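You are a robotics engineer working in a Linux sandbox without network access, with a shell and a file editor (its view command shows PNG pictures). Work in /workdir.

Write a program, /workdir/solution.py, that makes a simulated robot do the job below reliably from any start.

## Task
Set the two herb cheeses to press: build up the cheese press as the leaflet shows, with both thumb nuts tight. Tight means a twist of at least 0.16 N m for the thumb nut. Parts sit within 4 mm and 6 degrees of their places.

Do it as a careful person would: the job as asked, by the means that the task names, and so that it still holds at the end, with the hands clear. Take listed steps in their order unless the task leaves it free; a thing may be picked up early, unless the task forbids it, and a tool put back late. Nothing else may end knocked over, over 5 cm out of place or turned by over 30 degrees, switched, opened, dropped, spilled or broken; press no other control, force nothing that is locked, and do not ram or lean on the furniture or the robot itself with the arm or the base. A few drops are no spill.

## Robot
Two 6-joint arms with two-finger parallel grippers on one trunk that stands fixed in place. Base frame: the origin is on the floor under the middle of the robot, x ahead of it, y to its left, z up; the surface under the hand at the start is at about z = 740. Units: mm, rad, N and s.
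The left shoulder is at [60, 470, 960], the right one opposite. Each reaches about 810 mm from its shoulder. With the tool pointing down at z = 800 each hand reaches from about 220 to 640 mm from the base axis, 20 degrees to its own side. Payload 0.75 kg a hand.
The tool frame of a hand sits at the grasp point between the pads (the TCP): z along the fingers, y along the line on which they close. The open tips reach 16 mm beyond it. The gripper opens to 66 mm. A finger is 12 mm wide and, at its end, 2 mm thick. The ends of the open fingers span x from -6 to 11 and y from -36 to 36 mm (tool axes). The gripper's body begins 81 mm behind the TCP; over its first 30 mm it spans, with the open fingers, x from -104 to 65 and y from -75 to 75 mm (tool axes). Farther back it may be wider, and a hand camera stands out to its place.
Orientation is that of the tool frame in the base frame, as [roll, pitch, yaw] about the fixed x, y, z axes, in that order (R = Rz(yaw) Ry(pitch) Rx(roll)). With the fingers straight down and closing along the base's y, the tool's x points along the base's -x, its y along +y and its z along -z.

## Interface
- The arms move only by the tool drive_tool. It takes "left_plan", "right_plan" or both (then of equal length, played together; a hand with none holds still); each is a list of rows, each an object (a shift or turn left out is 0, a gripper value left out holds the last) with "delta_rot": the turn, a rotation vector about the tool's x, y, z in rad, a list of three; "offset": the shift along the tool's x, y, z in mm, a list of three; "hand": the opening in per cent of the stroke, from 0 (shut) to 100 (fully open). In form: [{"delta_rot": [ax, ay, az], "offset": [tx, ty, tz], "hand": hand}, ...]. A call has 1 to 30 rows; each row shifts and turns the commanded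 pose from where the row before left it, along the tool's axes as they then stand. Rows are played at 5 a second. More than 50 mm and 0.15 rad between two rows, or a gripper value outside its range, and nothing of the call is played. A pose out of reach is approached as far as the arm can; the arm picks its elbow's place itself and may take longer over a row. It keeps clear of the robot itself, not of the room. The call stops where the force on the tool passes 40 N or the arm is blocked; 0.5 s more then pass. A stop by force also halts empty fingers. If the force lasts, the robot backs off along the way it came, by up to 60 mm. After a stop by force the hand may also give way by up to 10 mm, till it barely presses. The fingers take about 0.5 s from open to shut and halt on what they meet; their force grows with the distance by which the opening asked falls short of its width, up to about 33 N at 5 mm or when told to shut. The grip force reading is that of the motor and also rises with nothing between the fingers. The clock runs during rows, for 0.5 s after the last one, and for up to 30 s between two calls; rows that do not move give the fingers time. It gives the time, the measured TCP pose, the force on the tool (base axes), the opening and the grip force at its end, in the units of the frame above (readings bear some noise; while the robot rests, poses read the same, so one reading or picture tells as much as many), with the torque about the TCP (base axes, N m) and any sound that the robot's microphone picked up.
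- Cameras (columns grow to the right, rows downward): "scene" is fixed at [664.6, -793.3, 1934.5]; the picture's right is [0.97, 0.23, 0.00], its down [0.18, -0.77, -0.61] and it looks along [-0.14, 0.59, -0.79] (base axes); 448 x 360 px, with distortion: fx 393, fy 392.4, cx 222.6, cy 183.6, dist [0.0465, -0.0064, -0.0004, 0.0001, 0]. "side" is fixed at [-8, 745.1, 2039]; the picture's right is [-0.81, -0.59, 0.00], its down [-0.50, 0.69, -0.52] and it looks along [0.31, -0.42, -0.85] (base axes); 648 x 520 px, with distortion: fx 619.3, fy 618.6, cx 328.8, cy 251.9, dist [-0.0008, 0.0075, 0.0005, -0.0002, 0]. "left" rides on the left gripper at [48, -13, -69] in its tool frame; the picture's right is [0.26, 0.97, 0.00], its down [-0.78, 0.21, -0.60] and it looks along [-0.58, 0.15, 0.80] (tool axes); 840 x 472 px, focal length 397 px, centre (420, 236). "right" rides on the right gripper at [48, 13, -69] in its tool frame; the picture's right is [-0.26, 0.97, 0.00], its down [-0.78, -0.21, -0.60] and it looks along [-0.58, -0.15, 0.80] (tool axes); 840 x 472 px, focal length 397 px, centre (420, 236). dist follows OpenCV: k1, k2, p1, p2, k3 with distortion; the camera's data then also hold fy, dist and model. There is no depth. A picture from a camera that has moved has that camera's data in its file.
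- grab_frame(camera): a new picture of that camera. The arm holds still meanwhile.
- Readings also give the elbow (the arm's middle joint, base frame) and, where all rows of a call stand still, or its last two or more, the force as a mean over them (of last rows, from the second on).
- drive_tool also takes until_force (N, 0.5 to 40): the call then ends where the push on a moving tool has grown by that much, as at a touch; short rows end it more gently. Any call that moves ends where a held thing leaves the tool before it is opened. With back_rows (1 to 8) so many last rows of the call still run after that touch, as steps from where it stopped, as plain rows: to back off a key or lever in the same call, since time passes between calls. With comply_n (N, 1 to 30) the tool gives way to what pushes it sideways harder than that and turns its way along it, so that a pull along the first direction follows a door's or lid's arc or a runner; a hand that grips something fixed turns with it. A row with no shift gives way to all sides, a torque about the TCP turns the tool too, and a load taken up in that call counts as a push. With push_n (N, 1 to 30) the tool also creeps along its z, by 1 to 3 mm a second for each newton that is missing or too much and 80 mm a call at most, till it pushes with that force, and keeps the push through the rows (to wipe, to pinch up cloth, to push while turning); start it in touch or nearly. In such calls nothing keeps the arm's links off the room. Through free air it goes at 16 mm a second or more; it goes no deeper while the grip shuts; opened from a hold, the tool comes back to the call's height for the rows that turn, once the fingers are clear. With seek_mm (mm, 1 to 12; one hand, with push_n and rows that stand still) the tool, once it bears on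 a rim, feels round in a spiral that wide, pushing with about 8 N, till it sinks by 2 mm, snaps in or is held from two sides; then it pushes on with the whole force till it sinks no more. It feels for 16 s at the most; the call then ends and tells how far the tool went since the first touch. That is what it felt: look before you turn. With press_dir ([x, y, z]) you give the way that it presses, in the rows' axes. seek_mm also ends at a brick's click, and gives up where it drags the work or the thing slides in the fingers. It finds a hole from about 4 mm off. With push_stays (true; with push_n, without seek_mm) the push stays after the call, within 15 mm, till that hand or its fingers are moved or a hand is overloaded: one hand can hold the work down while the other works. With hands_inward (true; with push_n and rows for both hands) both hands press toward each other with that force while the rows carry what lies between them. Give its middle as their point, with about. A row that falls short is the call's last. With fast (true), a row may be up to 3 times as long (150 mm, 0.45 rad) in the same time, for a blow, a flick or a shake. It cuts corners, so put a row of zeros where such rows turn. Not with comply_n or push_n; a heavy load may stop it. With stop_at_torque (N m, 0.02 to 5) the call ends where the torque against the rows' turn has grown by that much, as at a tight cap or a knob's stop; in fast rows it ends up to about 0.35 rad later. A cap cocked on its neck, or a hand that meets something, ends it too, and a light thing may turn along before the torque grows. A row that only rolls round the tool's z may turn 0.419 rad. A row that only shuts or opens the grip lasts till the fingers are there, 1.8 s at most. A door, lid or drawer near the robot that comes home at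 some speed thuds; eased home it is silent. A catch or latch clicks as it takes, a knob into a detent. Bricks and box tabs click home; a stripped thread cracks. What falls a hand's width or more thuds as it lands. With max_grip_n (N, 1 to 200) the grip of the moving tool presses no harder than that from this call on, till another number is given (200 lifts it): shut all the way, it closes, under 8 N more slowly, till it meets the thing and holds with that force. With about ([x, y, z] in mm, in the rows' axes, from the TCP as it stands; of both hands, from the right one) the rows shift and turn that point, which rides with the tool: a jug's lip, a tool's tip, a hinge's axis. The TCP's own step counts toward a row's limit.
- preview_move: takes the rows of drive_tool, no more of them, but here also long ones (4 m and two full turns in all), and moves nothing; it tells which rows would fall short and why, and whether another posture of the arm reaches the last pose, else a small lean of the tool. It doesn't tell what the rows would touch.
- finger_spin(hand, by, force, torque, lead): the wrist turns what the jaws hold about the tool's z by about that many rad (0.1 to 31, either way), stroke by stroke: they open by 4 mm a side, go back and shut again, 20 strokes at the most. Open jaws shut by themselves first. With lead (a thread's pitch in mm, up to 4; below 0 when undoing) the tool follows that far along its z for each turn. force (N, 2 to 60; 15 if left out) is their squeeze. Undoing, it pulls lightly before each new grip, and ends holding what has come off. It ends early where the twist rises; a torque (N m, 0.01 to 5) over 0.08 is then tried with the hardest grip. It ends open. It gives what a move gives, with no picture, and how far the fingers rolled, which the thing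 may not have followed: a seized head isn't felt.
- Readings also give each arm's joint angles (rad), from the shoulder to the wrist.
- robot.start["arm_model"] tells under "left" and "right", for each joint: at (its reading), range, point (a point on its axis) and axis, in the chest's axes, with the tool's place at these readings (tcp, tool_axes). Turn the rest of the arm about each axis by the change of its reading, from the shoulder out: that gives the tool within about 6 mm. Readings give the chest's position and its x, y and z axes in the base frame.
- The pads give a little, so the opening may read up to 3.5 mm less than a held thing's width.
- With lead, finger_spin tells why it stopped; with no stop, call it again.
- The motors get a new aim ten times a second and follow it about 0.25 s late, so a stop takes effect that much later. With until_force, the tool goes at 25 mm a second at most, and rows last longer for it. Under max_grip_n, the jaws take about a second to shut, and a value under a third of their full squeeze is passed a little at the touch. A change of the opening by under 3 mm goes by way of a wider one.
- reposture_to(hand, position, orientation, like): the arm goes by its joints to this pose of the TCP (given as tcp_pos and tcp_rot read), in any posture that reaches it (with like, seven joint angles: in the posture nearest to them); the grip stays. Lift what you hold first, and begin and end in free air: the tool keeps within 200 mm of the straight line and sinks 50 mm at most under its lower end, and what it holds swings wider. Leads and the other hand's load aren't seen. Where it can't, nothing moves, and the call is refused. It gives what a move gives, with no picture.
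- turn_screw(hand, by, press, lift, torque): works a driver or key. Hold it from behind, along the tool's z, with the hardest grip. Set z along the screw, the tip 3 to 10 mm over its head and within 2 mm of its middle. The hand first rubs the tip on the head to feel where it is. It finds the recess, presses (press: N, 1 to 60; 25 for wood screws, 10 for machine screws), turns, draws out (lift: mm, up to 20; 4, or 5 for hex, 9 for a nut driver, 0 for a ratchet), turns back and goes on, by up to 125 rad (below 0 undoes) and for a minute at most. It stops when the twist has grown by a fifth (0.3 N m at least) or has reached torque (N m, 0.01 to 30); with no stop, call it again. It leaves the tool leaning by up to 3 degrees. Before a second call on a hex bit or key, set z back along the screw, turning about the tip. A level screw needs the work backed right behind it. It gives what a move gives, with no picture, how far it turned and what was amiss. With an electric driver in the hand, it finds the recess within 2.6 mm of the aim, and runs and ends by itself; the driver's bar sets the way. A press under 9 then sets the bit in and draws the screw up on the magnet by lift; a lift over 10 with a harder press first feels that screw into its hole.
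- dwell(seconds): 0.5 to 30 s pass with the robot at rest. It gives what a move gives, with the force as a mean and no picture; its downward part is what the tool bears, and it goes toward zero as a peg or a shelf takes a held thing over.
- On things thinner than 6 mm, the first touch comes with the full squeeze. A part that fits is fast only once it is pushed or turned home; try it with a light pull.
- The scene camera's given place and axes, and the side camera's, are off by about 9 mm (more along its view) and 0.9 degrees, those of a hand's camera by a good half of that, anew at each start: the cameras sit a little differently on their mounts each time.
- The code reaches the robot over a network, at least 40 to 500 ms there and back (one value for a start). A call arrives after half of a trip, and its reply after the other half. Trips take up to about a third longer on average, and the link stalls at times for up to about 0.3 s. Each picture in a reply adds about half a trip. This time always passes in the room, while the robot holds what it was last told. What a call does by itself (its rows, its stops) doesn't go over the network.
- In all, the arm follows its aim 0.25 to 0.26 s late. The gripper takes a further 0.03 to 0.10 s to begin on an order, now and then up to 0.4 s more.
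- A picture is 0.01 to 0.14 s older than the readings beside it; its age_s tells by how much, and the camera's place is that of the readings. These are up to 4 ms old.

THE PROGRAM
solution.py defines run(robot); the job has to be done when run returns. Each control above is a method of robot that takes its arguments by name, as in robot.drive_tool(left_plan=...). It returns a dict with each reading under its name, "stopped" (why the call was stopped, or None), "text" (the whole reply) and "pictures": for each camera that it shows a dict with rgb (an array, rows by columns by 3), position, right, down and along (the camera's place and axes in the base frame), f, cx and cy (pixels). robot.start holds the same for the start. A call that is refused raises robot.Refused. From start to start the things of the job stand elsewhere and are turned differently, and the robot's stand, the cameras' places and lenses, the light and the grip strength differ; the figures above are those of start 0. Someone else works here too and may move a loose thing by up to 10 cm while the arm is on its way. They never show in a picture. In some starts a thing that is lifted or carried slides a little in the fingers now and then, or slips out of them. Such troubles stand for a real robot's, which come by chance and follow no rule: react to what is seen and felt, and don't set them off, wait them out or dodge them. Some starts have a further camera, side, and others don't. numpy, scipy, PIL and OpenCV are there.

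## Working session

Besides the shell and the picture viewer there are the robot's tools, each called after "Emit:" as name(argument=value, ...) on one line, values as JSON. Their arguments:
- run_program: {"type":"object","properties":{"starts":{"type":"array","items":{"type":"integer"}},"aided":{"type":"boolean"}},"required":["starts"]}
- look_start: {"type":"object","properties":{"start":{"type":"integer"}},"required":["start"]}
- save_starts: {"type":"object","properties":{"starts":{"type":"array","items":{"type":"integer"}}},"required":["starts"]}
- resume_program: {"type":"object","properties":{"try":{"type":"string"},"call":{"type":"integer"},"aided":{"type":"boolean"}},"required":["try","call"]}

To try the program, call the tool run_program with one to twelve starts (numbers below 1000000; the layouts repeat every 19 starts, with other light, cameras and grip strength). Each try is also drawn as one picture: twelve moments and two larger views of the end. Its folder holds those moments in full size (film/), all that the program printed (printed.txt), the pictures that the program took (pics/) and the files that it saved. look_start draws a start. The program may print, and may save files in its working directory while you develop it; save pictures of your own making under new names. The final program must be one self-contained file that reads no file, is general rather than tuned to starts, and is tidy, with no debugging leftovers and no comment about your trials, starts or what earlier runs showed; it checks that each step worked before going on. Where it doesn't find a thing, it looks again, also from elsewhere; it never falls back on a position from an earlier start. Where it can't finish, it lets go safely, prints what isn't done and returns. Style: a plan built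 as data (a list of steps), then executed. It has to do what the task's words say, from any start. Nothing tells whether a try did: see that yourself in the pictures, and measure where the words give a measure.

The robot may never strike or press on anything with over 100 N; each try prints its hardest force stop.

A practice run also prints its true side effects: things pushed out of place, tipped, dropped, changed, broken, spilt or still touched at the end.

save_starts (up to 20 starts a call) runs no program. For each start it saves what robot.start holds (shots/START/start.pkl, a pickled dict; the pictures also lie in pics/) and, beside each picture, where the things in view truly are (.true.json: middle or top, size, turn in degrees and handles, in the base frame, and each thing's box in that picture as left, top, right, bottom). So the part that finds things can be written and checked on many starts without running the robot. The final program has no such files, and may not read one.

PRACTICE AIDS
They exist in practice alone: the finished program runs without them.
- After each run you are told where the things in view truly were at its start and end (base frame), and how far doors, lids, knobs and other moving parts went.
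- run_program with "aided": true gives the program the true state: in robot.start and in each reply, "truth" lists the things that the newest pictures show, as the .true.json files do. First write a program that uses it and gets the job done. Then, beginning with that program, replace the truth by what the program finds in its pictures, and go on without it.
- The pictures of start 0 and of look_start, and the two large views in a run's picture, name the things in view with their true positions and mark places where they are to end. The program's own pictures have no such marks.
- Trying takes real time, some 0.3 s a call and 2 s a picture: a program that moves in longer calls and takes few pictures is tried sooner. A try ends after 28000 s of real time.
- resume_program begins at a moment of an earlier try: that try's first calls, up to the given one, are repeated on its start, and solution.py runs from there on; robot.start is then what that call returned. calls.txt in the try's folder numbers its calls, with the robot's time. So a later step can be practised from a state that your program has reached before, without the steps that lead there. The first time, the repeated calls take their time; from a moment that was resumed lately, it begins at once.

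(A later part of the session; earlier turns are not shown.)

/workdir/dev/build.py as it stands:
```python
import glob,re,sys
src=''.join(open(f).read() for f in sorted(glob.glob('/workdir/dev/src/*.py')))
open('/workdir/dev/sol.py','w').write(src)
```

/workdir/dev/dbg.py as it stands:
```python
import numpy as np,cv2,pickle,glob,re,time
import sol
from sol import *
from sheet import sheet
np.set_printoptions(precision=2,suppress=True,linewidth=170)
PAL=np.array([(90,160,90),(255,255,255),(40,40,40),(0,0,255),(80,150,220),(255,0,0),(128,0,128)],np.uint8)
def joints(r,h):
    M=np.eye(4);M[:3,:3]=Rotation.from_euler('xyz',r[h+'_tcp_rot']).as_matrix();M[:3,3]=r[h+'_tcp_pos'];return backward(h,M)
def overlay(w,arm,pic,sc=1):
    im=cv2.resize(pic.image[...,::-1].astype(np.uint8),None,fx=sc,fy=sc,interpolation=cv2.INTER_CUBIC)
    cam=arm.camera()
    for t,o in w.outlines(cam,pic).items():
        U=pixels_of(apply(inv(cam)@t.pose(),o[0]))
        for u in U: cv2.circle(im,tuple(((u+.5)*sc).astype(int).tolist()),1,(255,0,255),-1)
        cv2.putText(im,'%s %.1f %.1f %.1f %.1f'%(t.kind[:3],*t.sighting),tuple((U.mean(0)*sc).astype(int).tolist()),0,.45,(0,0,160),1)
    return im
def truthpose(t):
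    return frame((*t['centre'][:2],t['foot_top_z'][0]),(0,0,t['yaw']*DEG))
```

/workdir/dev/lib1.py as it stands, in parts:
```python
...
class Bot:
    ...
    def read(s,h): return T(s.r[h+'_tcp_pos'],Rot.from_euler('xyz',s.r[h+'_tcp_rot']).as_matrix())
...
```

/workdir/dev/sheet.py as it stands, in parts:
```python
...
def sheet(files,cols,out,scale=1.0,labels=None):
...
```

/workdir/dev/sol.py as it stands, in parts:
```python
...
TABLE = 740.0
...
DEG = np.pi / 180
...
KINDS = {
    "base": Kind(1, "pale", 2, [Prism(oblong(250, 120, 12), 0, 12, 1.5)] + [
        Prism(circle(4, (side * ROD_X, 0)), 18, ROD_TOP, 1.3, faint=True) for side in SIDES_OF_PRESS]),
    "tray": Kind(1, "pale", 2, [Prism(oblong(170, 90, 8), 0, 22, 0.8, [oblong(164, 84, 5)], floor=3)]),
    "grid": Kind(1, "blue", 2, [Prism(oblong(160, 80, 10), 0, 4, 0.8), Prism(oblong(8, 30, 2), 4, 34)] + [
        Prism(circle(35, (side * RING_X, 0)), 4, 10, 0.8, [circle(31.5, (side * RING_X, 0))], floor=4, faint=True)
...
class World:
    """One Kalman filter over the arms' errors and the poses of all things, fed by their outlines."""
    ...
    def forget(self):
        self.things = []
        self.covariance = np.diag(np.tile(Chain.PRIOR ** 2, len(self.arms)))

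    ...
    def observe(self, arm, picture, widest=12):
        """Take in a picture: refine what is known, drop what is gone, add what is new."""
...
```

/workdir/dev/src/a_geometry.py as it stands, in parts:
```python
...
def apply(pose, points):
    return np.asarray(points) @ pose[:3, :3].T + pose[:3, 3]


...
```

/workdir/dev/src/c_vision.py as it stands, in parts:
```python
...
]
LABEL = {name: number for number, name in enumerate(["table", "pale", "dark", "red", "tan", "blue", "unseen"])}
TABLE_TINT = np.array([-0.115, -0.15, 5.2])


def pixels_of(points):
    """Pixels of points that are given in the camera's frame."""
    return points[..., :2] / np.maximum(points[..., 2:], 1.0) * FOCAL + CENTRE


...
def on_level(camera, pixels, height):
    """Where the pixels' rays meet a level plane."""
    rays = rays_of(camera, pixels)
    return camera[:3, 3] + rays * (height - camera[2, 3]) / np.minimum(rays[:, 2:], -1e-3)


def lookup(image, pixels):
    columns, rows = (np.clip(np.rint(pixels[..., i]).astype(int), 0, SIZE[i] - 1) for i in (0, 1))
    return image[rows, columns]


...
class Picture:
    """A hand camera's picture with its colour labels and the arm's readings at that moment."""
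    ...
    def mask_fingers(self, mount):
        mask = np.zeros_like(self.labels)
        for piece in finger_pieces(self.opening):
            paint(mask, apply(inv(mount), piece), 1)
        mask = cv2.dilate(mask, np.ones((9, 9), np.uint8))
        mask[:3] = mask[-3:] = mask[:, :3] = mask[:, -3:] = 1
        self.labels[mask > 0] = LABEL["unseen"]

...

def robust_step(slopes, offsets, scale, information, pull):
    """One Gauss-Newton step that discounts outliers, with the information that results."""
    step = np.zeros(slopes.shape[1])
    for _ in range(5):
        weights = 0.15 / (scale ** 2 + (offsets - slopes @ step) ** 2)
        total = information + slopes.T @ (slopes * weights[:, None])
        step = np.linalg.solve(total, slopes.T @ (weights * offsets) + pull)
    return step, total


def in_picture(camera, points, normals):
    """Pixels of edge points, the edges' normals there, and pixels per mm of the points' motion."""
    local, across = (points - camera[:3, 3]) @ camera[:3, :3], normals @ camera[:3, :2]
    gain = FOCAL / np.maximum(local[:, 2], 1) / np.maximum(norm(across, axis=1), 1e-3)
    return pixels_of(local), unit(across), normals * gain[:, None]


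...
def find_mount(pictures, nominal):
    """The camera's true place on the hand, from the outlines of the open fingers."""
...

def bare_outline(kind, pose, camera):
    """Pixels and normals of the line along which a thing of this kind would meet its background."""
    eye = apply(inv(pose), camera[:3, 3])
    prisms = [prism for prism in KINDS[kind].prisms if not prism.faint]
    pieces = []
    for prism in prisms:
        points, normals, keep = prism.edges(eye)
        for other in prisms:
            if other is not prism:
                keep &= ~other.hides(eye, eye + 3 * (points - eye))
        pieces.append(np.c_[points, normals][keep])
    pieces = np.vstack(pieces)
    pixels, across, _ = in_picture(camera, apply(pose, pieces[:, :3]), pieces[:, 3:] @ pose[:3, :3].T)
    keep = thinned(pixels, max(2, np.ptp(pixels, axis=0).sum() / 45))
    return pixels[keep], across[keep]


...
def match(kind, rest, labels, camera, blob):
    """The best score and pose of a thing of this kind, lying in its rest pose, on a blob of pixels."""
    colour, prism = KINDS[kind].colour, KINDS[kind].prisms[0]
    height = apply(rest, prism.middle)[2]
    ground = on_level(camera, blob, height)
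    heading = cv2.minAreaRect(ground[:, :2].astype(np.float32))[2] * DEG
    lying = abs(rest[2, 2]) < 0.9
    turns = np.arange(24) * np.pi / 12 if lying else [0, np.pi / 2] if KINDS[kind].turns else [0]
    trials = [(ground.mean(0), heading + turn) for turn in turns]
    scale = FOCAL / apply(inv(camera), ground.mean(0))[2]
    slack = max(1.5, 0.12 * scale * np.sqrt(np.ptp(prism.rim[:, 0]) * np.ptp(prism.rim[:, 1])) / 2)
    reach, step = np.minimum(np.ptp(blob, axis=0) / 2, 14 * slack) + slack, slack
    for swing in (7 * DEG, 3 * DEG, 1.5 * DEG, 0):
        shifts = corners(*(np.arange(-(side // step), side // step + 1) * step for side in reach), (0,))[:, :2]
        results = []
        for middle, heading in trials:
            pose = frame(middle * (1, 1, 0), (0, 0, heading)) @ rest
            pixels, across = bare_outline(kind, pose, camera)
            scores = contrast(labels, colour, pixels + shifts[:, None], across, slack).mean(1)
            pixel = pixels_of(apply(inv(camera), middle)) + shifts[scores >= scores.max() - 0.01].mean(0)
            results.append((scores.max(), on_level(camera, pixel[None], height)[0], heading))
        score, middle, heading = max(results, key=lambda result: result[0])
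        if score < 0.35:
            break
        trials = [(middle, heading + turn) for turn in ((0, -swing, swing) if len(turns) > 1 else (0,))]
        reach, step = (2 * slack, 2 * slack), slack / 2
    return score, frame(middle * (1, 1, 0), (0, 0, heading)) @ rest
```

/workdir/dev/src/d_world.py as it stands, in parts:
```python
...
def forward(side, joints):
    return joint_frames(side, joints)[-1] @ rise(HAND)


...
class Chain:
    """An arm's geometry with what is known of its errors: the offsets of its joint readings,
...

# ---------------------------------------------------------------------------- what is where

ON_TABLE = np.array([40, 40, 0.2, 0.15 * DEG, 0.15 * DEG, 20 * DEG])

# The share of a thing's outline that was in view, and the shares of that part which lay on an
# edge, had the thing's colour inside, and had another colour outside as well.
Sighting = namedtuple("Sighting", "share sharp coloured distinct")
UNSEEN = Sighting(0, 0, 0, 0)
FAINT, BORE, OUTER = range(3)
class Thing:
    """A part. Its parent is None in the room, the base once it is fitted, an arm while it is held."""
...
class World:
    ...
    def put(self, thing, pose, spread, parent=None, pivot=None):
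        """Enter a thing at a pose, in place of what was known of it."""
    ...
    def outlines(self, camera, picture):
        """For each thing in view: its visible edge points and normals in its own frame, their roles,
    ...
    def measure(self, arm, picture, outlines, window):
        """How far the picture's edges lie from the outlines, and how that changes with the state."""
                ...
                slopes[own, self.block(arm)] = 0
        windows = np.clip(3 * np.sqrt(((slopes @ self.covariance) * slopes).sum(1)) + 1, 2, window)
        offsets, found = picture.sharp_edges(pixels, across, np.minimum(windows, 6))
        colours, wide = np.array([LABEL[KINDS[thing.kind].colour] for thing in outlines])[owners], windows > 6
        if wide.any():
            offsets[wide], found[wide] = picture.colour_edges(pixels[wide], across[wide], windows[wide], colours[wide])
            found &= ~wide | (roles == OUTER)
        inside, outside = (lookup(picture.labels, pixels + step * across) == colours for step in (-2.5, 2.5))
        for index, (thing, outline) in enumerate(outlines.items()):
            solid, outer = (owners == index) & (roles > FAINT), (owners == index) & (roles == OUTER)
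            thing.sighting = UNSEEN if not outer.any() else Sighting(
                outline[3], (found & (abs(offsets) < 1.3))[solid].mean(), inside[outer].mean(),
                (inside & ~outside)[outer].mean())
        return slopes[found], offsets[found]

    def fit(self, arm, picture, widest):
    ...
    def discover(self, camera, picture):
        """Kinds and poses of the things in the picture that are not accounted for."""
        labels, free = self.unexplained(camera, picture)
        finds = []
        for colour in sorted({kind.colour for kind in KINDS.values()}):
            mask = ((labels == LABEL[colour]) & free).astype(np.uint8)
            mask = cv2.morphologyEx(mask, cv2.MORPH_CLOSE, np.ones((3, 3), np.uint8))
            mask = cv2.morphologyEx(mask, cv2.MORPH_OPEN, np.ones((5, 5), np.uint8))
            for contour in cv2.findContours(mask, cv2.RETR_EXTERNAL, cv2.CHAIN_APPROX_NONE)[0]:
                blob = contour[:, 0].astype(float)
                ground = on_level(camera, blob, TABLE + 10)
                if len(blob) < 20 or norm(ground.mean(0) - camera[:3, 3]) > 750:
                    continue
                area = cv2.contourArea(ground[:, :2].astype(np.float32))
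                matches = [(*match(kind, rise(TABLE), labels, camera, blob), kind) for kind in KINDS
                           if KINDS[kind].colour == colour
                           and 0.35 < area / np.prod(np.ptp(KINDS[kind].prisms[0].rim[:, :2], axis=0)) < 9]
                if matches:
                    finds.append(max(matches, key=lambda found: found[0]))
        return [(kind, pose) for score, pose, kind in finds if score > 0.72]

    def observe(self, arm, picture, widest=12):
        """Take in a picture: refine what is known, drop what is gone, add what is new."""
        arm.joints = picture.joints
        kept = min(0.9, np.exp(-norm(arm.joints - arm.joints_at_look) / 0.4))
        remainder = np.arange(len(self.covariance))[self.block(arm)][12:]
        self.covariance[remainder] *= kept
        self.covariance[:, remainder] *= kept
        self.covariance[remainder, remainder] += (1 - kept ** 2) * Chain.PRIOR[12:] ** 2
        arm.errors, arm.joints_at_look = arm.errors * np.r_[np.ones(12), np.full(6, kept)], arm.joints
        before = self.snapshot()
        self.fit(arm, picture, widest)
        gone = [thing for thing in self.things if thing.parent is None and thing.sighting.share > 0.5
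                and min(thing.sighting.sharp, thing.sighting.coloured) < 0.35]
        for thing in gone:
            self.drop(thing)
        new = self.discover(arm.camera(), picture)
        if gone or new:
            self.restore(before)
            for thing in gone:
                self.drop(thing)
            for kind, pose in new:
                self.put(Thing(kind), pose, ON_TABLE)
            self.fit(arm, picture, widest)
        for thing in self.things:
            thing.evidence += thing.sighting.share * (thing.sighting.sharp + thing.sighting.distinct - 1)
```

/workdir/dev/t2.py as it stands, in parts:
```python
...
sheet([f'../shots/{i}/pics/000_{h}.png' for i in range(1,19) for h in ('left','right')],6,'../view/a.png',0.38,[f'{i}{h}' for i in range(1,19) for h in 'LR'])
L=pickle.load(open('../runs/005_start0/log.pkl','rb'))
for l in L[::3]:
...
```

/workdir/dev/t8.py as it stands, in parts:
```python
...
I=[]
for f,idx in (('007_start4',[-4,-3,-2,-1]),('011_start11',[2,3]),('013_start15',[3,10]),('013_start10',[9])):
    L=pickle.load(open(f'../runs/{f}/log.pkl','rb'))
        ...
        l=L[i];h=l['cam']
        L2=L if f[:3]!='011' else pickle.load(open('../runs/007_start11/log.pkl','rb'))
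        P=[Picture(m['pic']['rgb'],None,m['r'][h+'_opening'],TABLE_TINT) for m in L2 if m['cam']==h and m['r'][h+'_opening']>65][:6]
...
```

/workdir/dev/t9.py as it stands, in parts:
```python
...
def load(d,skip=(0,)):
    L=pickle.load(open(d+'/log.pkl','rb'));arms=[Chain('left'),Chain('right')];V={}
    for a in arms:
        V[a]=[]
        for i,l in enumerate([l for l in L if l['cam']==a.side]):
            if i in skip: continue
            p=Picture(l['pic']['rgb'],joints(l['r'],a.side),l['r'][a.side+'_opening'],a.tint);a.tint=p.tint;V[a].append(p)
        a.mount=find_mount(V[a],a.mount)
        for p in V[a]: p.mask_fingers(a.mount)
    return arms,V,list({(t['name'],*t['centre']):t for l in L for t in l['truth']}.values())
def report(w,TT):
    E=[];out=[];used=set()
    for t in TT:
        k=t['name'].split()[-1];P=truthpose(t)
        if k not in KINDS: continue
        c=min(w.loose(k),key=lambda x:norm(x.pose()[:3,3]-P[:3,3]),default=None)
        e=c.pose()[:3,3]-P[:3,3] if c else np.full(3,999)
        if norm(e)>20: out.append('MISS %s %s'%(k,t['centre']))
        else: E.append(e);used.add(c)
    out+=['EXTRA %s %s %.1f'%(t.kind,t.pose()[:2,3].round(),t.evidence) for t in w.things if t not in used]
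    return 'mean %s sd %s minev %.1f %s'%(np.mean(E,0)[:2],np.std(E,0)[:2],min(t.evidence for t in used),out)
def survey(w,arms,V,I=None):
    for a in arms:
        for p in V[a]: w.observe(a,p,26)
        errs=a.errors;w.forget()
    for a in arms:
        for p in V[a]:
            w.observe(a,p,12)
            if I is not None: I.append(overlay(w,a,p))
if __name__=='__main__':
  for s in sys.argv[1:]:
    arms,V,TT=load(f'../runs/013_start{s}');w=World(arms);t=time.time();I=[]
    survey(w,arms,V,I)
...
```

```bash
cd /workdir/dev; cat > t10.py <<'E'
from t9 import *
import sol
om=sol.match
def m(kind,rest,labels,camera,blob):
    r=om(kind,rest,labels,camera,blob)
    if r[0]>.5 and (r[0]<.8 or kind in('base','tray')): print(kind[:4],'%.2f'%r[0],r[1][:2,3].round(),end='; ')
    return r
sol.match=m
arms,V,TT=load(f'../runs/013_start{sys.argv[1]}');w=World(arms);I=[]
for a in arms:
    for p in V[a]: w.observe(a,p,26);I.append(overlay(w,a,p));print('\n',len(I)-1,a.errors[:6]/DEG)
    w.forget()
sheet(I,3,'../view/a.png',.75)
E
OMP_NUM_THREADS=1 python t10.py 3
```

```text
tray 0.59 [566. 247.]; chee 0.58 [373. 355.]; tray 0.62 [371. 122.]; 
 0 [-0.12 -0.   -0.01  0.93 -0.4  -0.25]
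tray 0.68 [388. 130.]; 
 1 [-0.13  0.06  0.02  0.62 -0.5  -0.83]
base 1.00 [ 435. -114.]; tray 0.79 [476. -98.]; tray 1.00 [384. 127.]; base 0.53 [486. 501.]; 
 2 [-0.13  0.04  0.1   0.64 -0.62 -0.9 ]
base 0.53 [ 451. -142.]; wash 0.78 [ 639. -256.]; 
 3 [-0.09  0.06  0.24  0.61 -0.74 -0.89]
base 0.51 [ 787. -170.]; base 0.99 [ 441. -118.]; tray 0.76 [ 414. -120.]; nut 0.78 [ 283. -268.]; 
 4 [ 0.    0.16  0.17  0.74 -0.79 -0.87]

 5 [ 0.06  0.13  0.15  0.74 -0.76 -0.86]
spri 0.65 [ 778. -505.]; spri 0.62 [ 644. -599.]; moul 0.58 [ 547. -519.]; chee 0.63 [ 543. -518.]; moul 0.55 [ 349. -167.]; nut 0.57 [ 403. -588.]; nut 0.62 [ 288. -280.]; wash 0.61 [ 701. -642.]; foll 0.59 [ 588. -710.]; 
 6 [-0.09  1.1   0.86  0.15  0.63 -0.05]
grid 0.63 [573. 113.]; chee 0.52 [ 727. -232.]; base 0.72 [432. -95.]; tray 0.58 [458. -97.]; nut 0.68 [ 380. -553.]; nut 0.76 [ 271. -250.]; 
 7 [-1.16  1.4   1.1   3.71 -0.08 -0.38]
grid 0.67 [567. 108.]; base 0.50 [349. 191.]; tray 0.99 [360. 145.]; 
 8 [-0.59  1.37  1.27  3.55 -0.22 -0.87]
grid 0.77 [557.  96.]; base 0.71 [ 425. -105.]; tray 0.54 [ 450. -107.]; 
 9 [-0.65  1.33  1.13  3.5  -0.1  -1.16]
spri 0.65 [520.  39.]; tray 0.56 [801. 140.]; base 0.84 [ 417. -128.]; tray 0.85 [ 450. -118.]; base 0.52 [ 816. -214.]; tray 0.56 [ 749. -194.]; 
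 10 [-0.68  1.25  1.2   3.6  -0.07 -1.18]
slat 0.77 [ 466. -347.]; moul 0.51 [ 431. -299.]; bar 0.71 [ 290. -518.]; 
 11 [-0.91  1.25  1.26  3.69 -0.37 -1.17]
```

View /workdir/view/a.png

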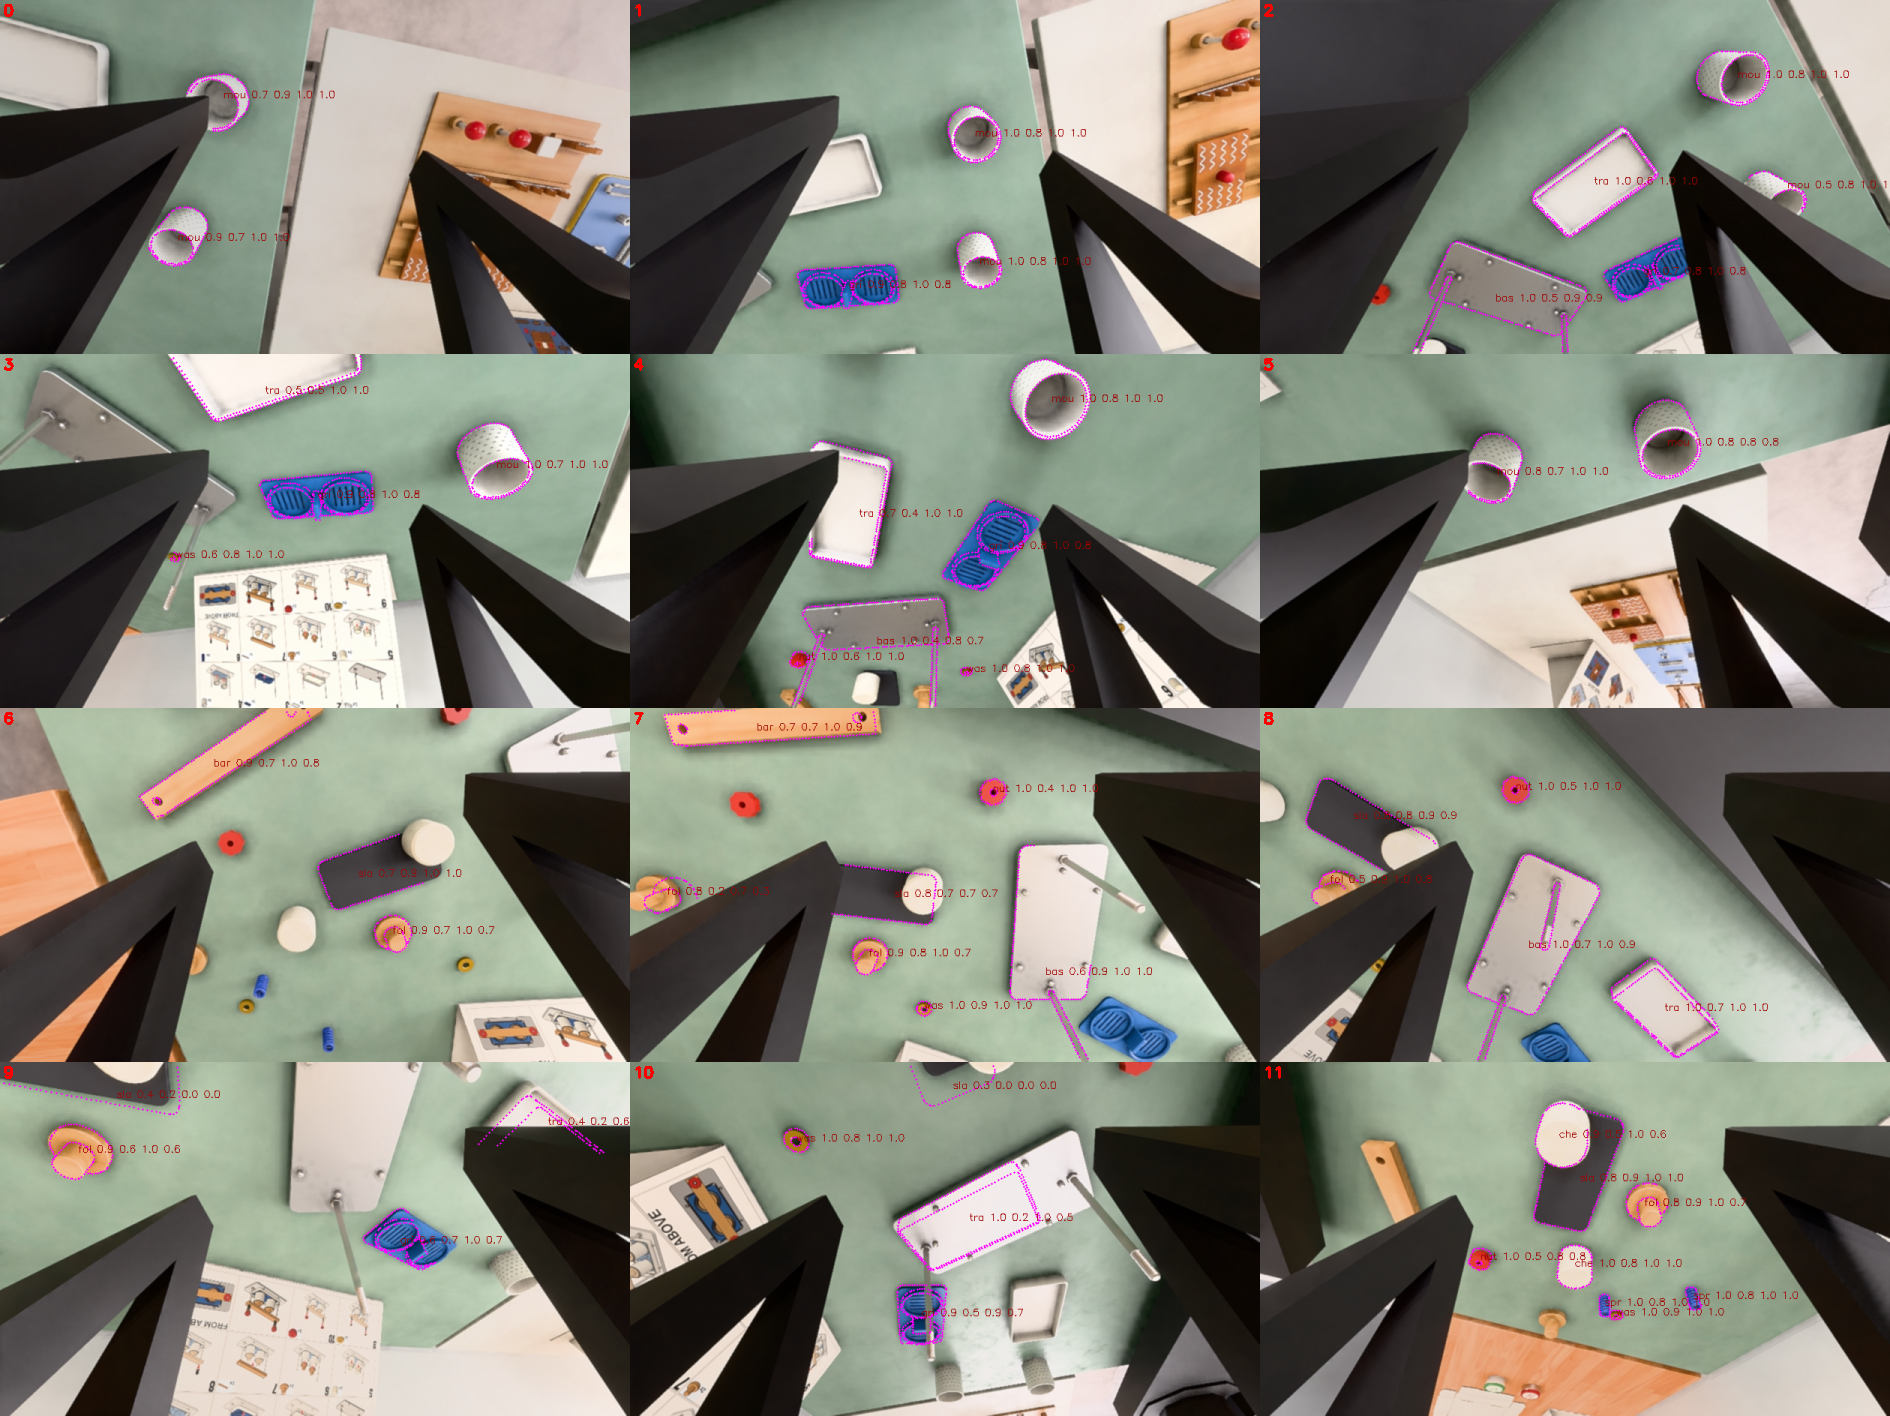

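```bash
cd /workdir/dev; python - <<'E'
p='src/c_vision.py';s=open(p).read()
s=s.replace("slack = max(1.5, 0.12","slack = max(2.5, 0.12")
s=s.replace('''def bare_outline(''','''def blobs_of(mask):
    """The contours of a mask's patches, without specks and threads."""
    mask = cv2.morphologyEx(mask.astype(np.uint8), cv2.MORPH_CLOSE, np.ones((3, 3), np.uint8))
    mask = cv2.morphologyEx(mask, cv2.MORPH_OPEN, np.ones((5, 5), np.uint8))
    contours = cv2.findContours(mask, cv2.RETR_EXTERNAL, cv2.CHAIN_APPROX_NONE)[0]
    return [contour[:, 0].astype(np.float32) for contour in contours if len(contour) >= 20]


def landmarks(picture, camera):
    """Kind and middle pixel of each patch that is wholly in view and has the size of a known thing."""
    cut = cv2.dilate((picture.labels == LABEL["unseen"]).astype(np.uint8), np.ones((7, 7), np.uint8))
    marks = []
    for colour in COLOURS:
        for blob in blobs_of(picture.labels == LABEL[colour]):
            ground = on_level(camera, blob, TABLE).astype(np.float32)
            moments = cv2.moments(ground[:, :2].copy())
            middle = np.array([moments["m10"], moments["m01"], TABLE * moments["m00"]]) / max(moments["m00"], 1)
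            if lookup(cut, blob).mean() > 0.05 or norm(middle - camera[:3, 3]) > 750:
                continue
            misfits = {}
            for name, kind in KINDS.items():
                if kind.colour == colour:
                    shape = pixels_of(apply(inv(camera), kind.prisms[0].vertices + middle)).astype(np.float32)
                    misfits[name] = abs(np.log(cv2.contourArea(cv2.convexHull(shape)) / cv2.contourArea(blob)))
            if min(misfits.values()) < 0.5:
                marks.append((min(misfits, key=misfits.get), pixels_of(apply(inv(camera), middle))))
    return marks


def bare_outline(''')
s=s.replace('TABLE_TINT =','COLOURS = ["pale", "dark", "red", "tan", "blue"]\nTABLE_TINT =').replace('''enumerate(["table", "pale", "dark", "red", "tan", "blue", "unseen"])}
COLOURS = ["pale", "dark", "red", "tan", "blue"]
''','''enumerate(["table", *COLOURS, "unseen"])}
''').replace('LABEL = {name','COLOURS = ["pale", "dark", "red", "tan", "blue"]\nLABEL = {name')
open(p,'w').write(s)
p='src/d_world.py';s=open(p).read()
a=s.index('        for colour in sorted({kind');b=s.index('                area = cv2.contourArea(ground')
s=s[:a]+'''        for colour in COLOURS:
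            for blob in blobs_of((labels == LABEL[colour]) & free):
                ground = on_level(camera, blob, TABLE + 10)
                if norm(ground.mean(0) - camera[:3, 3]) > 750:
                    continue
'''+s[b:]
s=s.replace("and min(thing.sighting.sharp, thing.sighting.coloured) < 0.35]","and min(thing.sighting.coloured, max(thing.sighting.sharp, thing.sighting.distinct)) < 0.35]")
s=s.replace('''

# ---------------------------------------------------------------------------- what is where
''','''

def align_roughly(views):
    """Set the arms' joint offsets so that the landmarks of all views, (arm, picture), fall together."""
    arms = list(dict.fromkeys(arm for arm, _ in views))
    seen = []
    for arm, picture in views:
        arm.joints = picture.joints
        seen.append(landmarks(picture, arm.camera()))
    names = [(view, kind) for view, marks in enumerate(seen) for kind, _ in marks]
    pairs = np.array([(i, j) for (i, first), (j, second) in itertools.combinations(enumerate(names), 2)
                      if first[0] != second[0] and first[1] == second[1]], int).reshape(-1, 2)

    def gaps(offsets):
        spots = []
        for (arm, picture), marks in zip(views, seen):
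            camera = forward(arm.side, picture.joints + offsets.reshape(-1, 6)[arms.index(arm)]) @ arm.mount
            spots += [on_level(camera, pixel[None], TABLE + KINDS[kind].prisms[0].middle[2])[0, :2]
                      for kind, pixel in marks]
        return np.subtract(*np.reshape(spots, (-1, 2))[pairs.T]).ravel()

    information = np.diag(np.tile(Chain.PRIOR[:6], len(arms)) ** -2.0)
    offsets = np.zeros(len(information))
    for scale in np.geomspace(45, 5, 14):
        now = gaps(offsets)
        slopes = np.transpose([gaps(offsets + step) - now for step in 1e-4 * np.eye(len(offsets))]) / 1e-4
        weights = np.repeat((1 + (norm(now.reshape(-1, 2), axis=1) / scale) ** 2) ** -2.0, 2) / scale ** 2
        offsets -= np.linalg.solve(information + slopes.T @ (slopes * weights[:, None]),
                                   slopes.T @ (weights * now) + information @ offsets)
    for arm, own in zip(arms, offsets.reshape(-1, 6)):
        arm.errors = np.r_[own, np.zeros(12)]


# ---------------------------------------------------------------------------- what is where
''')
open(p,'w').write(s)
s=open('t9.py').read()
a=s.index('def survey');b=s.index("if __name__")
s=s[:a]+'''def survey(w,arms,V,I=None):
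    views=[(a,p) for a in arms for p in V[a]]
    align_roughly(views);print('   rough',*[a.errors[:6]/DEG for a in arms])
    for a,p in views[::-1]: w.observe(a,p,12)
    print('   pass1',*[a.errors[:6]/DEG for a in arms])
    w.covariance*=9
    for a,p in views:
        w.observe(a,p,12)
        if I is not None: I.append(overlay(w,a,p))
    print('   pass2',*[a.errors[:6]/DEG for a in arms])
'''+s[b:]
s=s.replace("if t not in used]","if t not in used and t.kind!='slate']")
open('t9.py','w').write(s)
E
python build.py; export OMP_NUM_THREADS=1; python t9.py 0 3 4 7 10 > /tmp/o1 & python t9.py 12 14 15 16 17; wait; cat /tmp/o1
```

```text
   rough [-0.25  0.23 -0.22 -0.5  -3.17 -1.33] [ 0.05  0.01  0.06 -4.95  0.28  3.29]
   pass1 [-0.59  0.09 -0.12 -0.72 -2.99 -1.81] [ 1.    0.47 -0.57 -5.11  0.8   3.45]
   pass2 [-0.49 -0.07  0.02 -0.71 -3.04 -1.76] [ 0.96  0.75 -0.92 -5.11  0.92  3.35]
12 10.1s mean [ 3.14 -7.05] sd [3.53 1.87] minev 0.6 []
   rough [-0.63  0.26  0.4   3.84  0.   -2.31] [ 0.01  0.08 -0.12  1.6  -1.1  -0.19]
   pass1 [-0.78  0.29 -0.05  3.89  0.56 -2.5 ] [-0.05  0.04 -0.42  1.8  -0.64 -0.14]
   pass2 [-0.73  0.04  0.35  3.91  0.25 -2.52] [-0.05  0.52 -0.88  1.81 -0.48 -0.15]
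14 8.5s mean [3.   5.45] sd [2.75 2.22] minev 0.4 []
   rough [ 0.24  0.23  0.07  0.53 -1.23 -0.46] [-0.13  0.42  0.04 -0.14 -1.37 -0.99]
   pass1 [-0.06 -0.49  0.77  0.48 -1.61 -0.  ] [-0.29  0.33  0.3   0.26 -1.06 -1.6 ]
   pass2 [-0.23 -0.31  0.61  0.49 -1.6  -0.16] [-0.11  0.08  0.01  0.28 -0.69 -1.41]
15 11.3s mean [1.96 0.06] sd [0.49 0.57] minev 1.1 ['EXTRA spring [ 664. -199.] 3.9']
   rough [-0.45  0.44  0.27  1.36 -0.36  0.16] [-0.31  0.42  0.22 -0.44 -0.54  1.26]
   pass1 [-0.18 -0.15  0.49  1.33  0.09  0.08] [ 0.41  0.22 -0.05 -0.6  -0.5   1.27]
   pass2 [-0.2   0.01  0.26  1.32  0.26  0.05] [ 0.41  0.18 -0.03 -0.59 -0.5   1.31]
16 10.6s mean [-0.58  2.21] sd [1.37 0.92] minev 1.4 []
   rough [-0.36 -0.04  0.42 -0.7   1.15  1.  ] [-0.17  0.47  0.41 -0.57  0.95  1.39]
   pass1 [ 0.43 -0.32  0.19 -0.53  1.48  1.41] [ 0.04  0.22 -0.21 -0.46  1.15  1.4 ]
   pass2 [ 0.49 -0.24  0.27 -0.62  1.45  1.31] [ 0.24 -0.24  0.3  -0.58  0.81  1.4 ]
17 9.6s mean [-5.53  0.59] sd [0.89 1.05] minev 1.2 []
   rough [-0.18  0.26  0.1   0.1  -0.35 -3.29] [ 0.66  0.23  0.04 -2.52 -1.44 -3.31]
   pass1 [ 0.28  0.04 -0.16  0.05  0.22 -3.06] [ 1.02  0.2  -0.41 -2.39 -1.08 -3.41]
   pass2 [ 0.33 -0.02 -0.12  0.05  0.28 -3.04] [ 1.18  0.55 -0.66 -2.39 -1.06 -3.28]
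0 7.4s mean [3.07 3.64] sd [1.97 3.01] minev -0.7 ['MISS tray [377.0, 380.0, 751.0]']
   rough [ 0.31  0.46  0.17  0.71 -1.12 -0.88] [ 0.04 -0.11 -0.11  3.59  0.17  0.64]
   pass1 [-0.16  0.29 -0.    0.9  -0.63 -0.83] [-2.32  1.32  1.08  4.7  -0.32  0.  ]
   pass2 [-0.53  0.51 -0.38  0.88 -0.52 -1.  ] [-2.79  1.04  1.25  4.41  0.01 -0.83]
3 13.2s mean [-1.28 -0.11] sd [3.11 5.71] minev -1.2 ['MISS mould [383.0, 353.0, 770.0]', 'MISS nut [282.0, -265.0, 749.0]']
   rough [-1.26  0.08 -0.03  4.41 -1.46 -1.67] [ 1.36  0.08  0.09 -2.77  0.12 -4.53]
   pass1 [-1.79  0.14 -0.22  4.36 -1.9  -2.02] [ 0.52  0.33 -0.36 -2.66  0.63 -4.55]
   pass2 [-1.84  0.33 -0.37  4.45 -1.78 -2.  ] [ 0.42  0.09 -0.12 -2.63  0.53 -4.69]
4 11.0s mean [ 2.05 -3.5 ] sd [2.38 1.84] minev -0.3 []
   rough [-0.01  0.23  0.1   3.06 -0.2  -1.4 ] [-0.02 -0.01  0.35  6.87  2.51  1.98]
   pass1 [-0.46  0.36 -0.21  2.85  0.3  -1.28] [-0.74 -0.26 -0.08  7.12  2.91  1.85]
   pass2 [-0.26  0.53 -0.35  2.9   0.37 -1.19] [-0.85 -0.16 -0.29  7.11  2.96  1.89]
7 12.9s mean [-10.16  15.07] sd [0.98 2.  ] minev 2.1 ['MISS base [516.0, -60.0, 830.0]', 'MISS tray [361.0, 275.0, 751.0]', 'MISS grid [536.0, 234.0, 757.0]', 'MISS bar [624.0, -285.0, 748.0]', 'MISS mould [658.0, 197.0, 770.0]', 'MISS cheese [431.0, -323.0, 771.0]', 'MISS follower [767.0, -441.0, 760.0]', 'MISS mould [547.0, 433.0, 770.0]', 'MISS cheese [376.0, -60.0, 763.0]', 'MISS spring [705.0, -322.0, 758.0]', 'MISS washer [563.0, -411.0, 743.0]', 'MISS nut [527.0, -303.0, 749.0]', 'EXTRA tray [334. 287.] -0.5', 'EXTRA follower [ 757. -418.] 0.9', 'EXTRA cheese [355. -45.] 3.2', 'EXTRA nut [ 513. -284.] 0.7', 'EXTRA bar [ 609. -265.] 2.8', 'EXTRA washer [ 551. -392.] 2.7', 'EXTRA spring [ 692. -300.] 2.3', 'EXTRA base [498. -39.] 0.8', 'EXTRA mould [632.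 221.] 1.4', 'EXTRA grid [509. 251.] 0.3']
   rough [ 0.38  0.44  0.37  0.73  0.7  -0.93] [-0.8   0.26  0.07  2.12 -0.8  -2.5 ]
   pass1 [ 0.62 -0.42  0.65  0.74  1.47 -0.65] [-0.12 -0.23 -0.01  2.24 -0.5  -2.67]
   pass2 [ 0.48 -0.34  0.66  0.76  1.35 -0.8 ] [-0.26 -0.07 -0.2   2.31 -0.37 -2.7 ]
10 8.9s mean [0.88 5.24] sd [3.72 1.77] minev -0.1 []
```

```bash
cd /workdir/dev; python - <<'E'
p='src/c_vision.py';s=open(p).read()
a=s.index('def robust_step');b=s.index('def in_picture')
s=s[:a]+'''def robust_step(slopes, offsets, scale, information, pull):
    """One Gauss-Newton step that discounts outliers, with the information that results.
    Columns of the slopes beyond the state are biases of unit spread, which are eliminated."""
    size = len(pull)
    prior = np.eye(slopes.shape[1])
    prior[:size, :size] = information
    step, pull = np.zeros(len(prior)), np.pad(pull, (0, len(prior) - size))
    for _ in range(4):
        weights = 0.3 / (scale ** 2 + (offsets - slopes @ step) ** 2)
        total = prior + slopes.T @ (slopes * weights[:, None])
        step = np.linalg.solve(total, slopes.T @ (weights * offsets) + pull)
    return step[:size], total[:size, :size] - total[:size, size:] @ inv(total[size:, size:]) @ total[size:, :size]


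'''+s[b:]
open(p,'w').write(s)
p='src/d_world.py';s=open(p).read()
s=s.replace('''        for index, (thing, outline) in enumerate(outlines.items()):
            solid''','''        biases = np.zeros((len(points), len(outlines), 3))
        biases[np.arange(len(points)), owners] = (np.c_[1.5 * (roles != BORE), across]
                                                  * np.hypot(0.2, 0.08 * norm(gradients, axis=1))[:, None])
        for index, (thing, outline) in enumerate(outlines.items()):
            solid''').replace("        return slopes[found], offsets[found]\n","        self.dbg = owners, roles, offsets, found, gradients, points  #dbg\n        return np.c_[slopes, biases.reshape(len(points), -1)][found], offsets[found]\n")
s=s.replace("self.put(Thing(kind), pose, ON_TABLE)","self.put(Thing(kind), pose, PERCHED if kind == \"cheese\" else ON_TABLE)")
s=s.replace("\n\n# The share of a thing's","\nPERCHED = np.array([40, 40, 5, 5 * DEG, 5 * DEG, 20 * DEG])  # a cheese may stand on the slate or on its edge\n\n# The share of a thing's")
open(p,'w').write(s)
E
cat > t11.py <<'E'
from t9 import *
# residuals by edge type, objects anchored to truth, filter run over close views
S={}
for d,s in (('005_start0',0),('007_start0',0),('007_start4',4),('007_start11',11)):
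    L=pickle.load(open(f'../runs/{d}/log.pkl','rb'));arms=[Chain('left'),Chain('right')];w=World(arms)
    import lib1
    for a in arms:
        P=[Picture(m['pic']['rgb'],None,m['r'][a.side+'_opening'],TABLE_TINT) for m in L if m['cam']==a.side and m['r'][a.side+'_opening']>65][:7]
        a.mount=find_mount(P,a.mount);g=lib1.SG[a.side];a.errors[:6]=np.radians(lib1.DQ[s,a.side])*[g,1,1,g,1,g]
    for t in {(t['name'],*t['centre']):t for l in L for t in l['truth']}.values():
        k=t['name'].split()[-1]
        if k in KINDS: w.put(Thing(k),truthpose(t),[.35,.35,.05,.001,.001,.006])
    for l in L:
        a=arms[l['cam']=='right']
        p=Picture(l['pic']['rgb'],joints(l['r'],a.side),l['r'][a.side+'_opening'],a.tint);p.mask_fingers(a.mount)
        w.discover=lambda *x:[];w.observe(a,p)
        O=w.outlines(a.camera(),p)
        if not O: continue
        w.measure(a,p,O,3);own,roles,off,found,g,X=w.dbg;G=norm(g,axis=1)
        for i,(t,o) in enumerate(O.items()):
            m=own==i;ok=found[m]&(G[m]>1.3)
            S.setdefault(t.kind,[]).append(np.c_[o[0],o[1],o[2],off[m]/G[m],G[m]][ok])
    print(d,[(a.errors[:6]/DEG,a.errors[6:9],a.errors[9:12]/DEG) for a in arms])
S={k:np.vstack(v) for k,v in S.items()};pickle.dump(S,open('/tmp/res.pkl','wb'))
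for k,v in S.items():
    key=np.c_[v[:,6],np.where(abs(v[:,5])<.01,-9,np.round(v[:,2]/4)*4),np.where(abs(v[:,5])<.01,0,np.floor(v[:,5]/.35)*.35+.175)]
    if k in('base','tray','grid','bar','slate'): key=np.c_[key,abs(v[:,3])>abs(v[:,4])]
    print(k,' '.join('%s:%.2f(%d)'%('FBO'[int(u[0])]+('z%d,n%.1f'%tuple(u[1:3]) if u[1]>=0 else 'v')+('' if len(u)<4 else 'yx'[int(u[3])]),np.median(v[(key==u).all(1),7]),(key==u).all(1).sum()) for u in np.unique(key,axis=0) if (key==u).all(1).sum()>25))
E
python build.py; export OMP_NUM_THREADS=1; python t11.py > /tmp/o1 & python t9.py 3 7 12 14 17 | grep -v rough; wait; cat /tmp/o1
```

```text
   pass1 [-0.58  0.01  0.34  0.94 -0.78 -0.72] [-2.93  0.27  1.29  5.39  0.85  0.08]
   pass2 [-0.61  0.68 -0.44  0.8  -0.48 -0.93] [-2.72  0.27  2.06  4.86 -0.12 -0.63]
3 11.7s mean [-2.  -0.2] sd [2.41 3.77] minev 0.2 ['MISS nut [282.0, -265.0, 749.0]']
   pass1 [-0.06  0.28 -0.21  2.79  0.29 -1.23] [-0.94 -0.26 -0.15  7.15  2.91  1.78]
   pass2 [-0.1   0.07 -0.02  2.84  0.14 -1.18] [-1.02 -0.12 -0.36  7.13  2.97  1.87]
7 12.1s mean [-10.01  14.29] sd [0.93 1.75] minev 2.1 ['MISS base [516.0, -60.0, 830.0]', 'MISS tray [361.0, 275.0, 751.0]', 'MISS grid [536.0, 234.0, 757.0]', 'MISS bar [624.0, -285.0, 748.0]', 'MISS mould [658.0, 197.0, 770.0]', 'MISS cheese [431.0, -323.0, 771.0]', 'MISS follower [767.0, -441.0, 760.0]', 'MISS mould [547.0, 433.0, 770.0]', 'MISS cheese [376.0, -60.0, 763.0]', 'MISS spring [705.0, -322.0, 758.0]', 'MISS washer [563.0, -411.0, 743.0]', 'MISS nut [527.0, -303.0, 749.0]', 'EXTRA tray [337. 286.] -0.5', 'EXTRA follower [ 757. -420.] 1.0', 'EXTRA cheese [ 417. -308.] 3.0', 'EXTRA cheese [356. -45.] 3.4', 'EXTRA nut [ 514. -286.] 1.6', 'EXTRA bar [ 610. -266.] 2.8', 'EXTRA washer [ 552. -393.] 2.7', 'EXTRA spring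 [ 692. -302.] 2.3', 'EXTRA mould [634. 219.] 1.6', 'EXTRA grid [511. 251.] 0.2', 'EXTRA spring [480. 184.] 0.2']
   pass1 [-0.44  0.08 -0.28 -0.78 -2.79 -1.68] [ 0.94  0.22 -0.31 -5.09  0.7   3.38]
   pass2 [-0.54  0.1  -0.18 -0.75 -2.96 -1.81] [ 0.99  0.56 -0.72 -5.13  0.85  3.42]
12 10.6s mean [ 2.51 -7.22] sd [3.73 1.73] minev 1.1 []
   pass1 [-0.76  0.25 -0.06  3.88  0.56 -2.52] [-0.06  0.07 -0.48  1.76 -0.61 -0.19]
   pass2 [-0.74 -0.01  0.31  3.93  0.27 -2.53] [-0.1   0.6  -1.02  1.81 -0.37 -0.24]
14 10.5s mean [3.26 5.08] sd [2.61 2.22] minev 0.5 []
   pass1 [ 0.93  0.08 -0.44 -0.89  1.71  2.16] [-0.13 -0.34  0.45 -0.6   0.65  1.38]
   pass2 [ 0.51  0.42 -0.76 -0.7   1.98  1.34] [ 0.07 -0.31  0.46 -0.63  0.63  1.32]
17 8.8s mean [-4.41 -0.43] sd [1.4 1.5] minev 0.7 []
005_start0 [(array([-0.03,  0.03, -0.05,  0.12,  0.18, -3.05]), array([-0.35,  0.13, -0.3 ]), array([ 0.21,  0.28, -0.  ])), (array([ 1.31, -0.81,  1.31, -2.34, -2.08, -2.99]), array([-0.53, -0.1 ,  0.91]), array([0.22, 0.04, 0.01]))]
007_start0 [(array([ 0.08, -0.01, -0.19, -0.03,  0.36, -2.94]), array([0.15, 0.13, 0.15]), array([ 0.22,  0.15, -0.  ])), (array([ 1.19, -0.22,  0.24, -2.41, -1.25, -3.06]), array([1.82, 0.25, 0.14]), array([ 0.09, -0.15, -0.01]))]
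007_start4 [(array([-2.  , -0.08,  0.33,  4.41, -1.86, -2.59]), array([ 0.82, -1.53, -0.08]), array([-0.41, -0.07,  0.02])), (array([ 0.9 ,  0.39, -0.44, -2.68,  0.61, -4.64]), array([0.02, 1.12, 0.11]), array([ 0.3 , -0.14, -0.  ]))]
007_start11 [(array([ 1.66, -0.48,  0.47, -4.83, -0.9 , -0.37]), array([ 1.29,  0.35, -0.25]), array([ 0.19, -0.03, -0.  ])), (array([ 1.65,  0.48, -0.54, -4.79,  0.85, -1.76]), array([-1.1 ,  1.07, -0.85]), array([ 0.05,  0.15, -0.  ]))]
base Fvy:-0.02(1418) Fvx:-0.05(1919) Fz20,n-0.2y:0.40(37) Fz20,n-0.2x:0.28(36) Fz180,n0.2y:-0.21(40) Fz180,n0.2x:-0.27(46) Fz180,n0.5y:-0.64(33) Fz180,n0.5x:-0.55(37) Fz180,n0.9y:-0.30(32) Fz180,n0.9x:-0.38(34) Ovy:-0.44(36) Ovx:-0.31(29) Oz0,n-0.5y:0.33(65) Oz0,n-0.5x:-0.56(66) Oz0,n-0.2y:-0.44(297) Oz0,n-0.2x:-0.25(131) Oz12,n0.2y:0.10(338) Oz12,n0.2x:0.11(235) Oz12,n0.5y:-0.04(195) Oz12,n0.5x:0.20(127)
tray Bvy:0.11(31) Bz24,n-0.5y:0.45(153) Bz24,n-0.5x:0.24(111) Bz24,n-0.2y:0.12(992) Bz24,n-0.2x:0.06(289) Bz24,n0.2y:-0.06(371) Bz24,n0.2x:-0.04(118) Bz24,n0.5y:-0.03(102) Bz24,n0.5x:0.03(232) Bz24,n0.9x:0.49(28) Ovy:0.02(146) Ovx:0.12(96) Oz0,n-0.5y:-0.30(124) Oz0,n-0.2y:-0.39(638) Oz0,n-0.2x:-0.37(209) Oz20,n0.2y:0.13(918) Oz20,n0.2x:0.06(341) Oz20,n0.5y:-0.01(590) Oz20,n0.5x:0.00(502) Oz20,n0.9y:-0.07(56) Oz20,n0.9x:-0.43(39)
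grid Fz4,n-0.5y:-0.13(62) Fz4,n-0.5x:-0.19(31) Fz4,n-0.2y:-0.44(89) Fz4,n-0.2x:0.10(70) Fz8,n-0.5y:0.33(67) Fz8,n-0.5x:0.09(55) Fz8,n-0.2y:0.10(66) Fz8,n-0.2x:0.17(63) Fz8,n0.2y:-0.02(140) Fz8,n0.2x:0.25(166) Fz8,n0.5y:-0.12(76) Fz8,n0.5x:-0.08(97) Ovy:-0.02(27) Ovx:0.05(124) Oz0,n-0.5y:0.27(123) Oz0,n-0.5x:0.21(42) Oz0,n-0.2y:0.10(156) Oz0,n-0.2x:-0.05(79) Oz4,n0.2y:0.17(140) Oz4,n0.2x:0.18(90) Oz4,n0.5y:0.27(47) Oz4,n0.5x:0.21(100) Oz32,n0.2x:-0.07(57)
cheese Ov:0.14(588) Oz0,n-0.9:-0.10(51) Oz0,n-0.5:0.05(47) Oz4,n-0.5:-0.00(125) Oz4,n-0.2:0.09(535) Oz44,n0.2:0.22(663) Oz44,n0.5:0.04(504) Oz44,n0.9:-0.06(39)
mould Bz60,n-0.9:0.43(157) Bz60,n-0.5:0.35(403) Bz60,n-0.2:-0.04(228) Bz60,n0.2:-0.37(185) Bz60,n0.5:-0.60(146) Bz60,n0.9:-0.23(92) Ov:0.15(1070) Oz0,n-0.9:-0.54(31) Oz0,n-0.5:-0.25(286) Oz0,n-0.2:-0.04(229) Oz60,n0.2:0.23(310) Oz60,n0.5:0.22(336) Oz60,n0.9:0.05(197)
bar Oz0,n-0.5y:-0.03(42) Oz0,n-0.2x:-0.01(27) Oz16,n0.5y:0.27(63) Oz16,n0.5x:0.09(37)
spring Ov:0.10(315) Oz0,n-0.5:0.02(90) Oz0,n-0.2:0.13(138) Oz36,n0.2:0.08(185) Oz36,n0.5:0.05(136)
follower Ov:-0.02(546) Oz0,n-0.5:-0.28(243) Oz0,n-0.2:-0.20(271) Oz12,n-0.5:0.31(161) Oz12,n-0.2:0.05(193) Oz12,n0.2:-0.01(427) Oz12,n0.5:-0.16(202) Oz40,n0.2:-0.01(242) Oz40,n0.5:-0.13(287) Oz40,n0.9:-0.30(33)
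washer Bz8,n-0.5:0.21(37) Bz8,n-0.2:0.04(30) Bz8,n0.2:-0.15(31) Bz8,n0.5:-0.53(34) Ov:-0.14(28) Oz0,n-0.5:-0.03(76) Oz0,n-0.2:-0.14(35) Oz4,n0.2:0.01(152) Oz4,n0.5:-0.07(95)
nut Bz16,n-0.5:0.05(55) Bz16,n-0.2:-0.27(54) Bz16,n0.2:-0.26(46) Bz16,n0.5:-0.75(30) Ov:-0.05(108) Oz0,n-0.5:-0.05(67) Oz0,n-0.2:-0.02(71) Oz16,n0.2:0.03(55) Oz16,n0.5:0.12(80)
slate Oz0,n-0.9y:-0.12(36) Oz0,n-0.5y:-0.18(90) Oz0,n-0.5x:-0.24(113) Oz0,n-0.2y:-0.11(263) Oz8,n0.2y:0.04(115) Oz8,n0.5y:-0.01(38) Oz8,n0.9y:-0.43(27)
```

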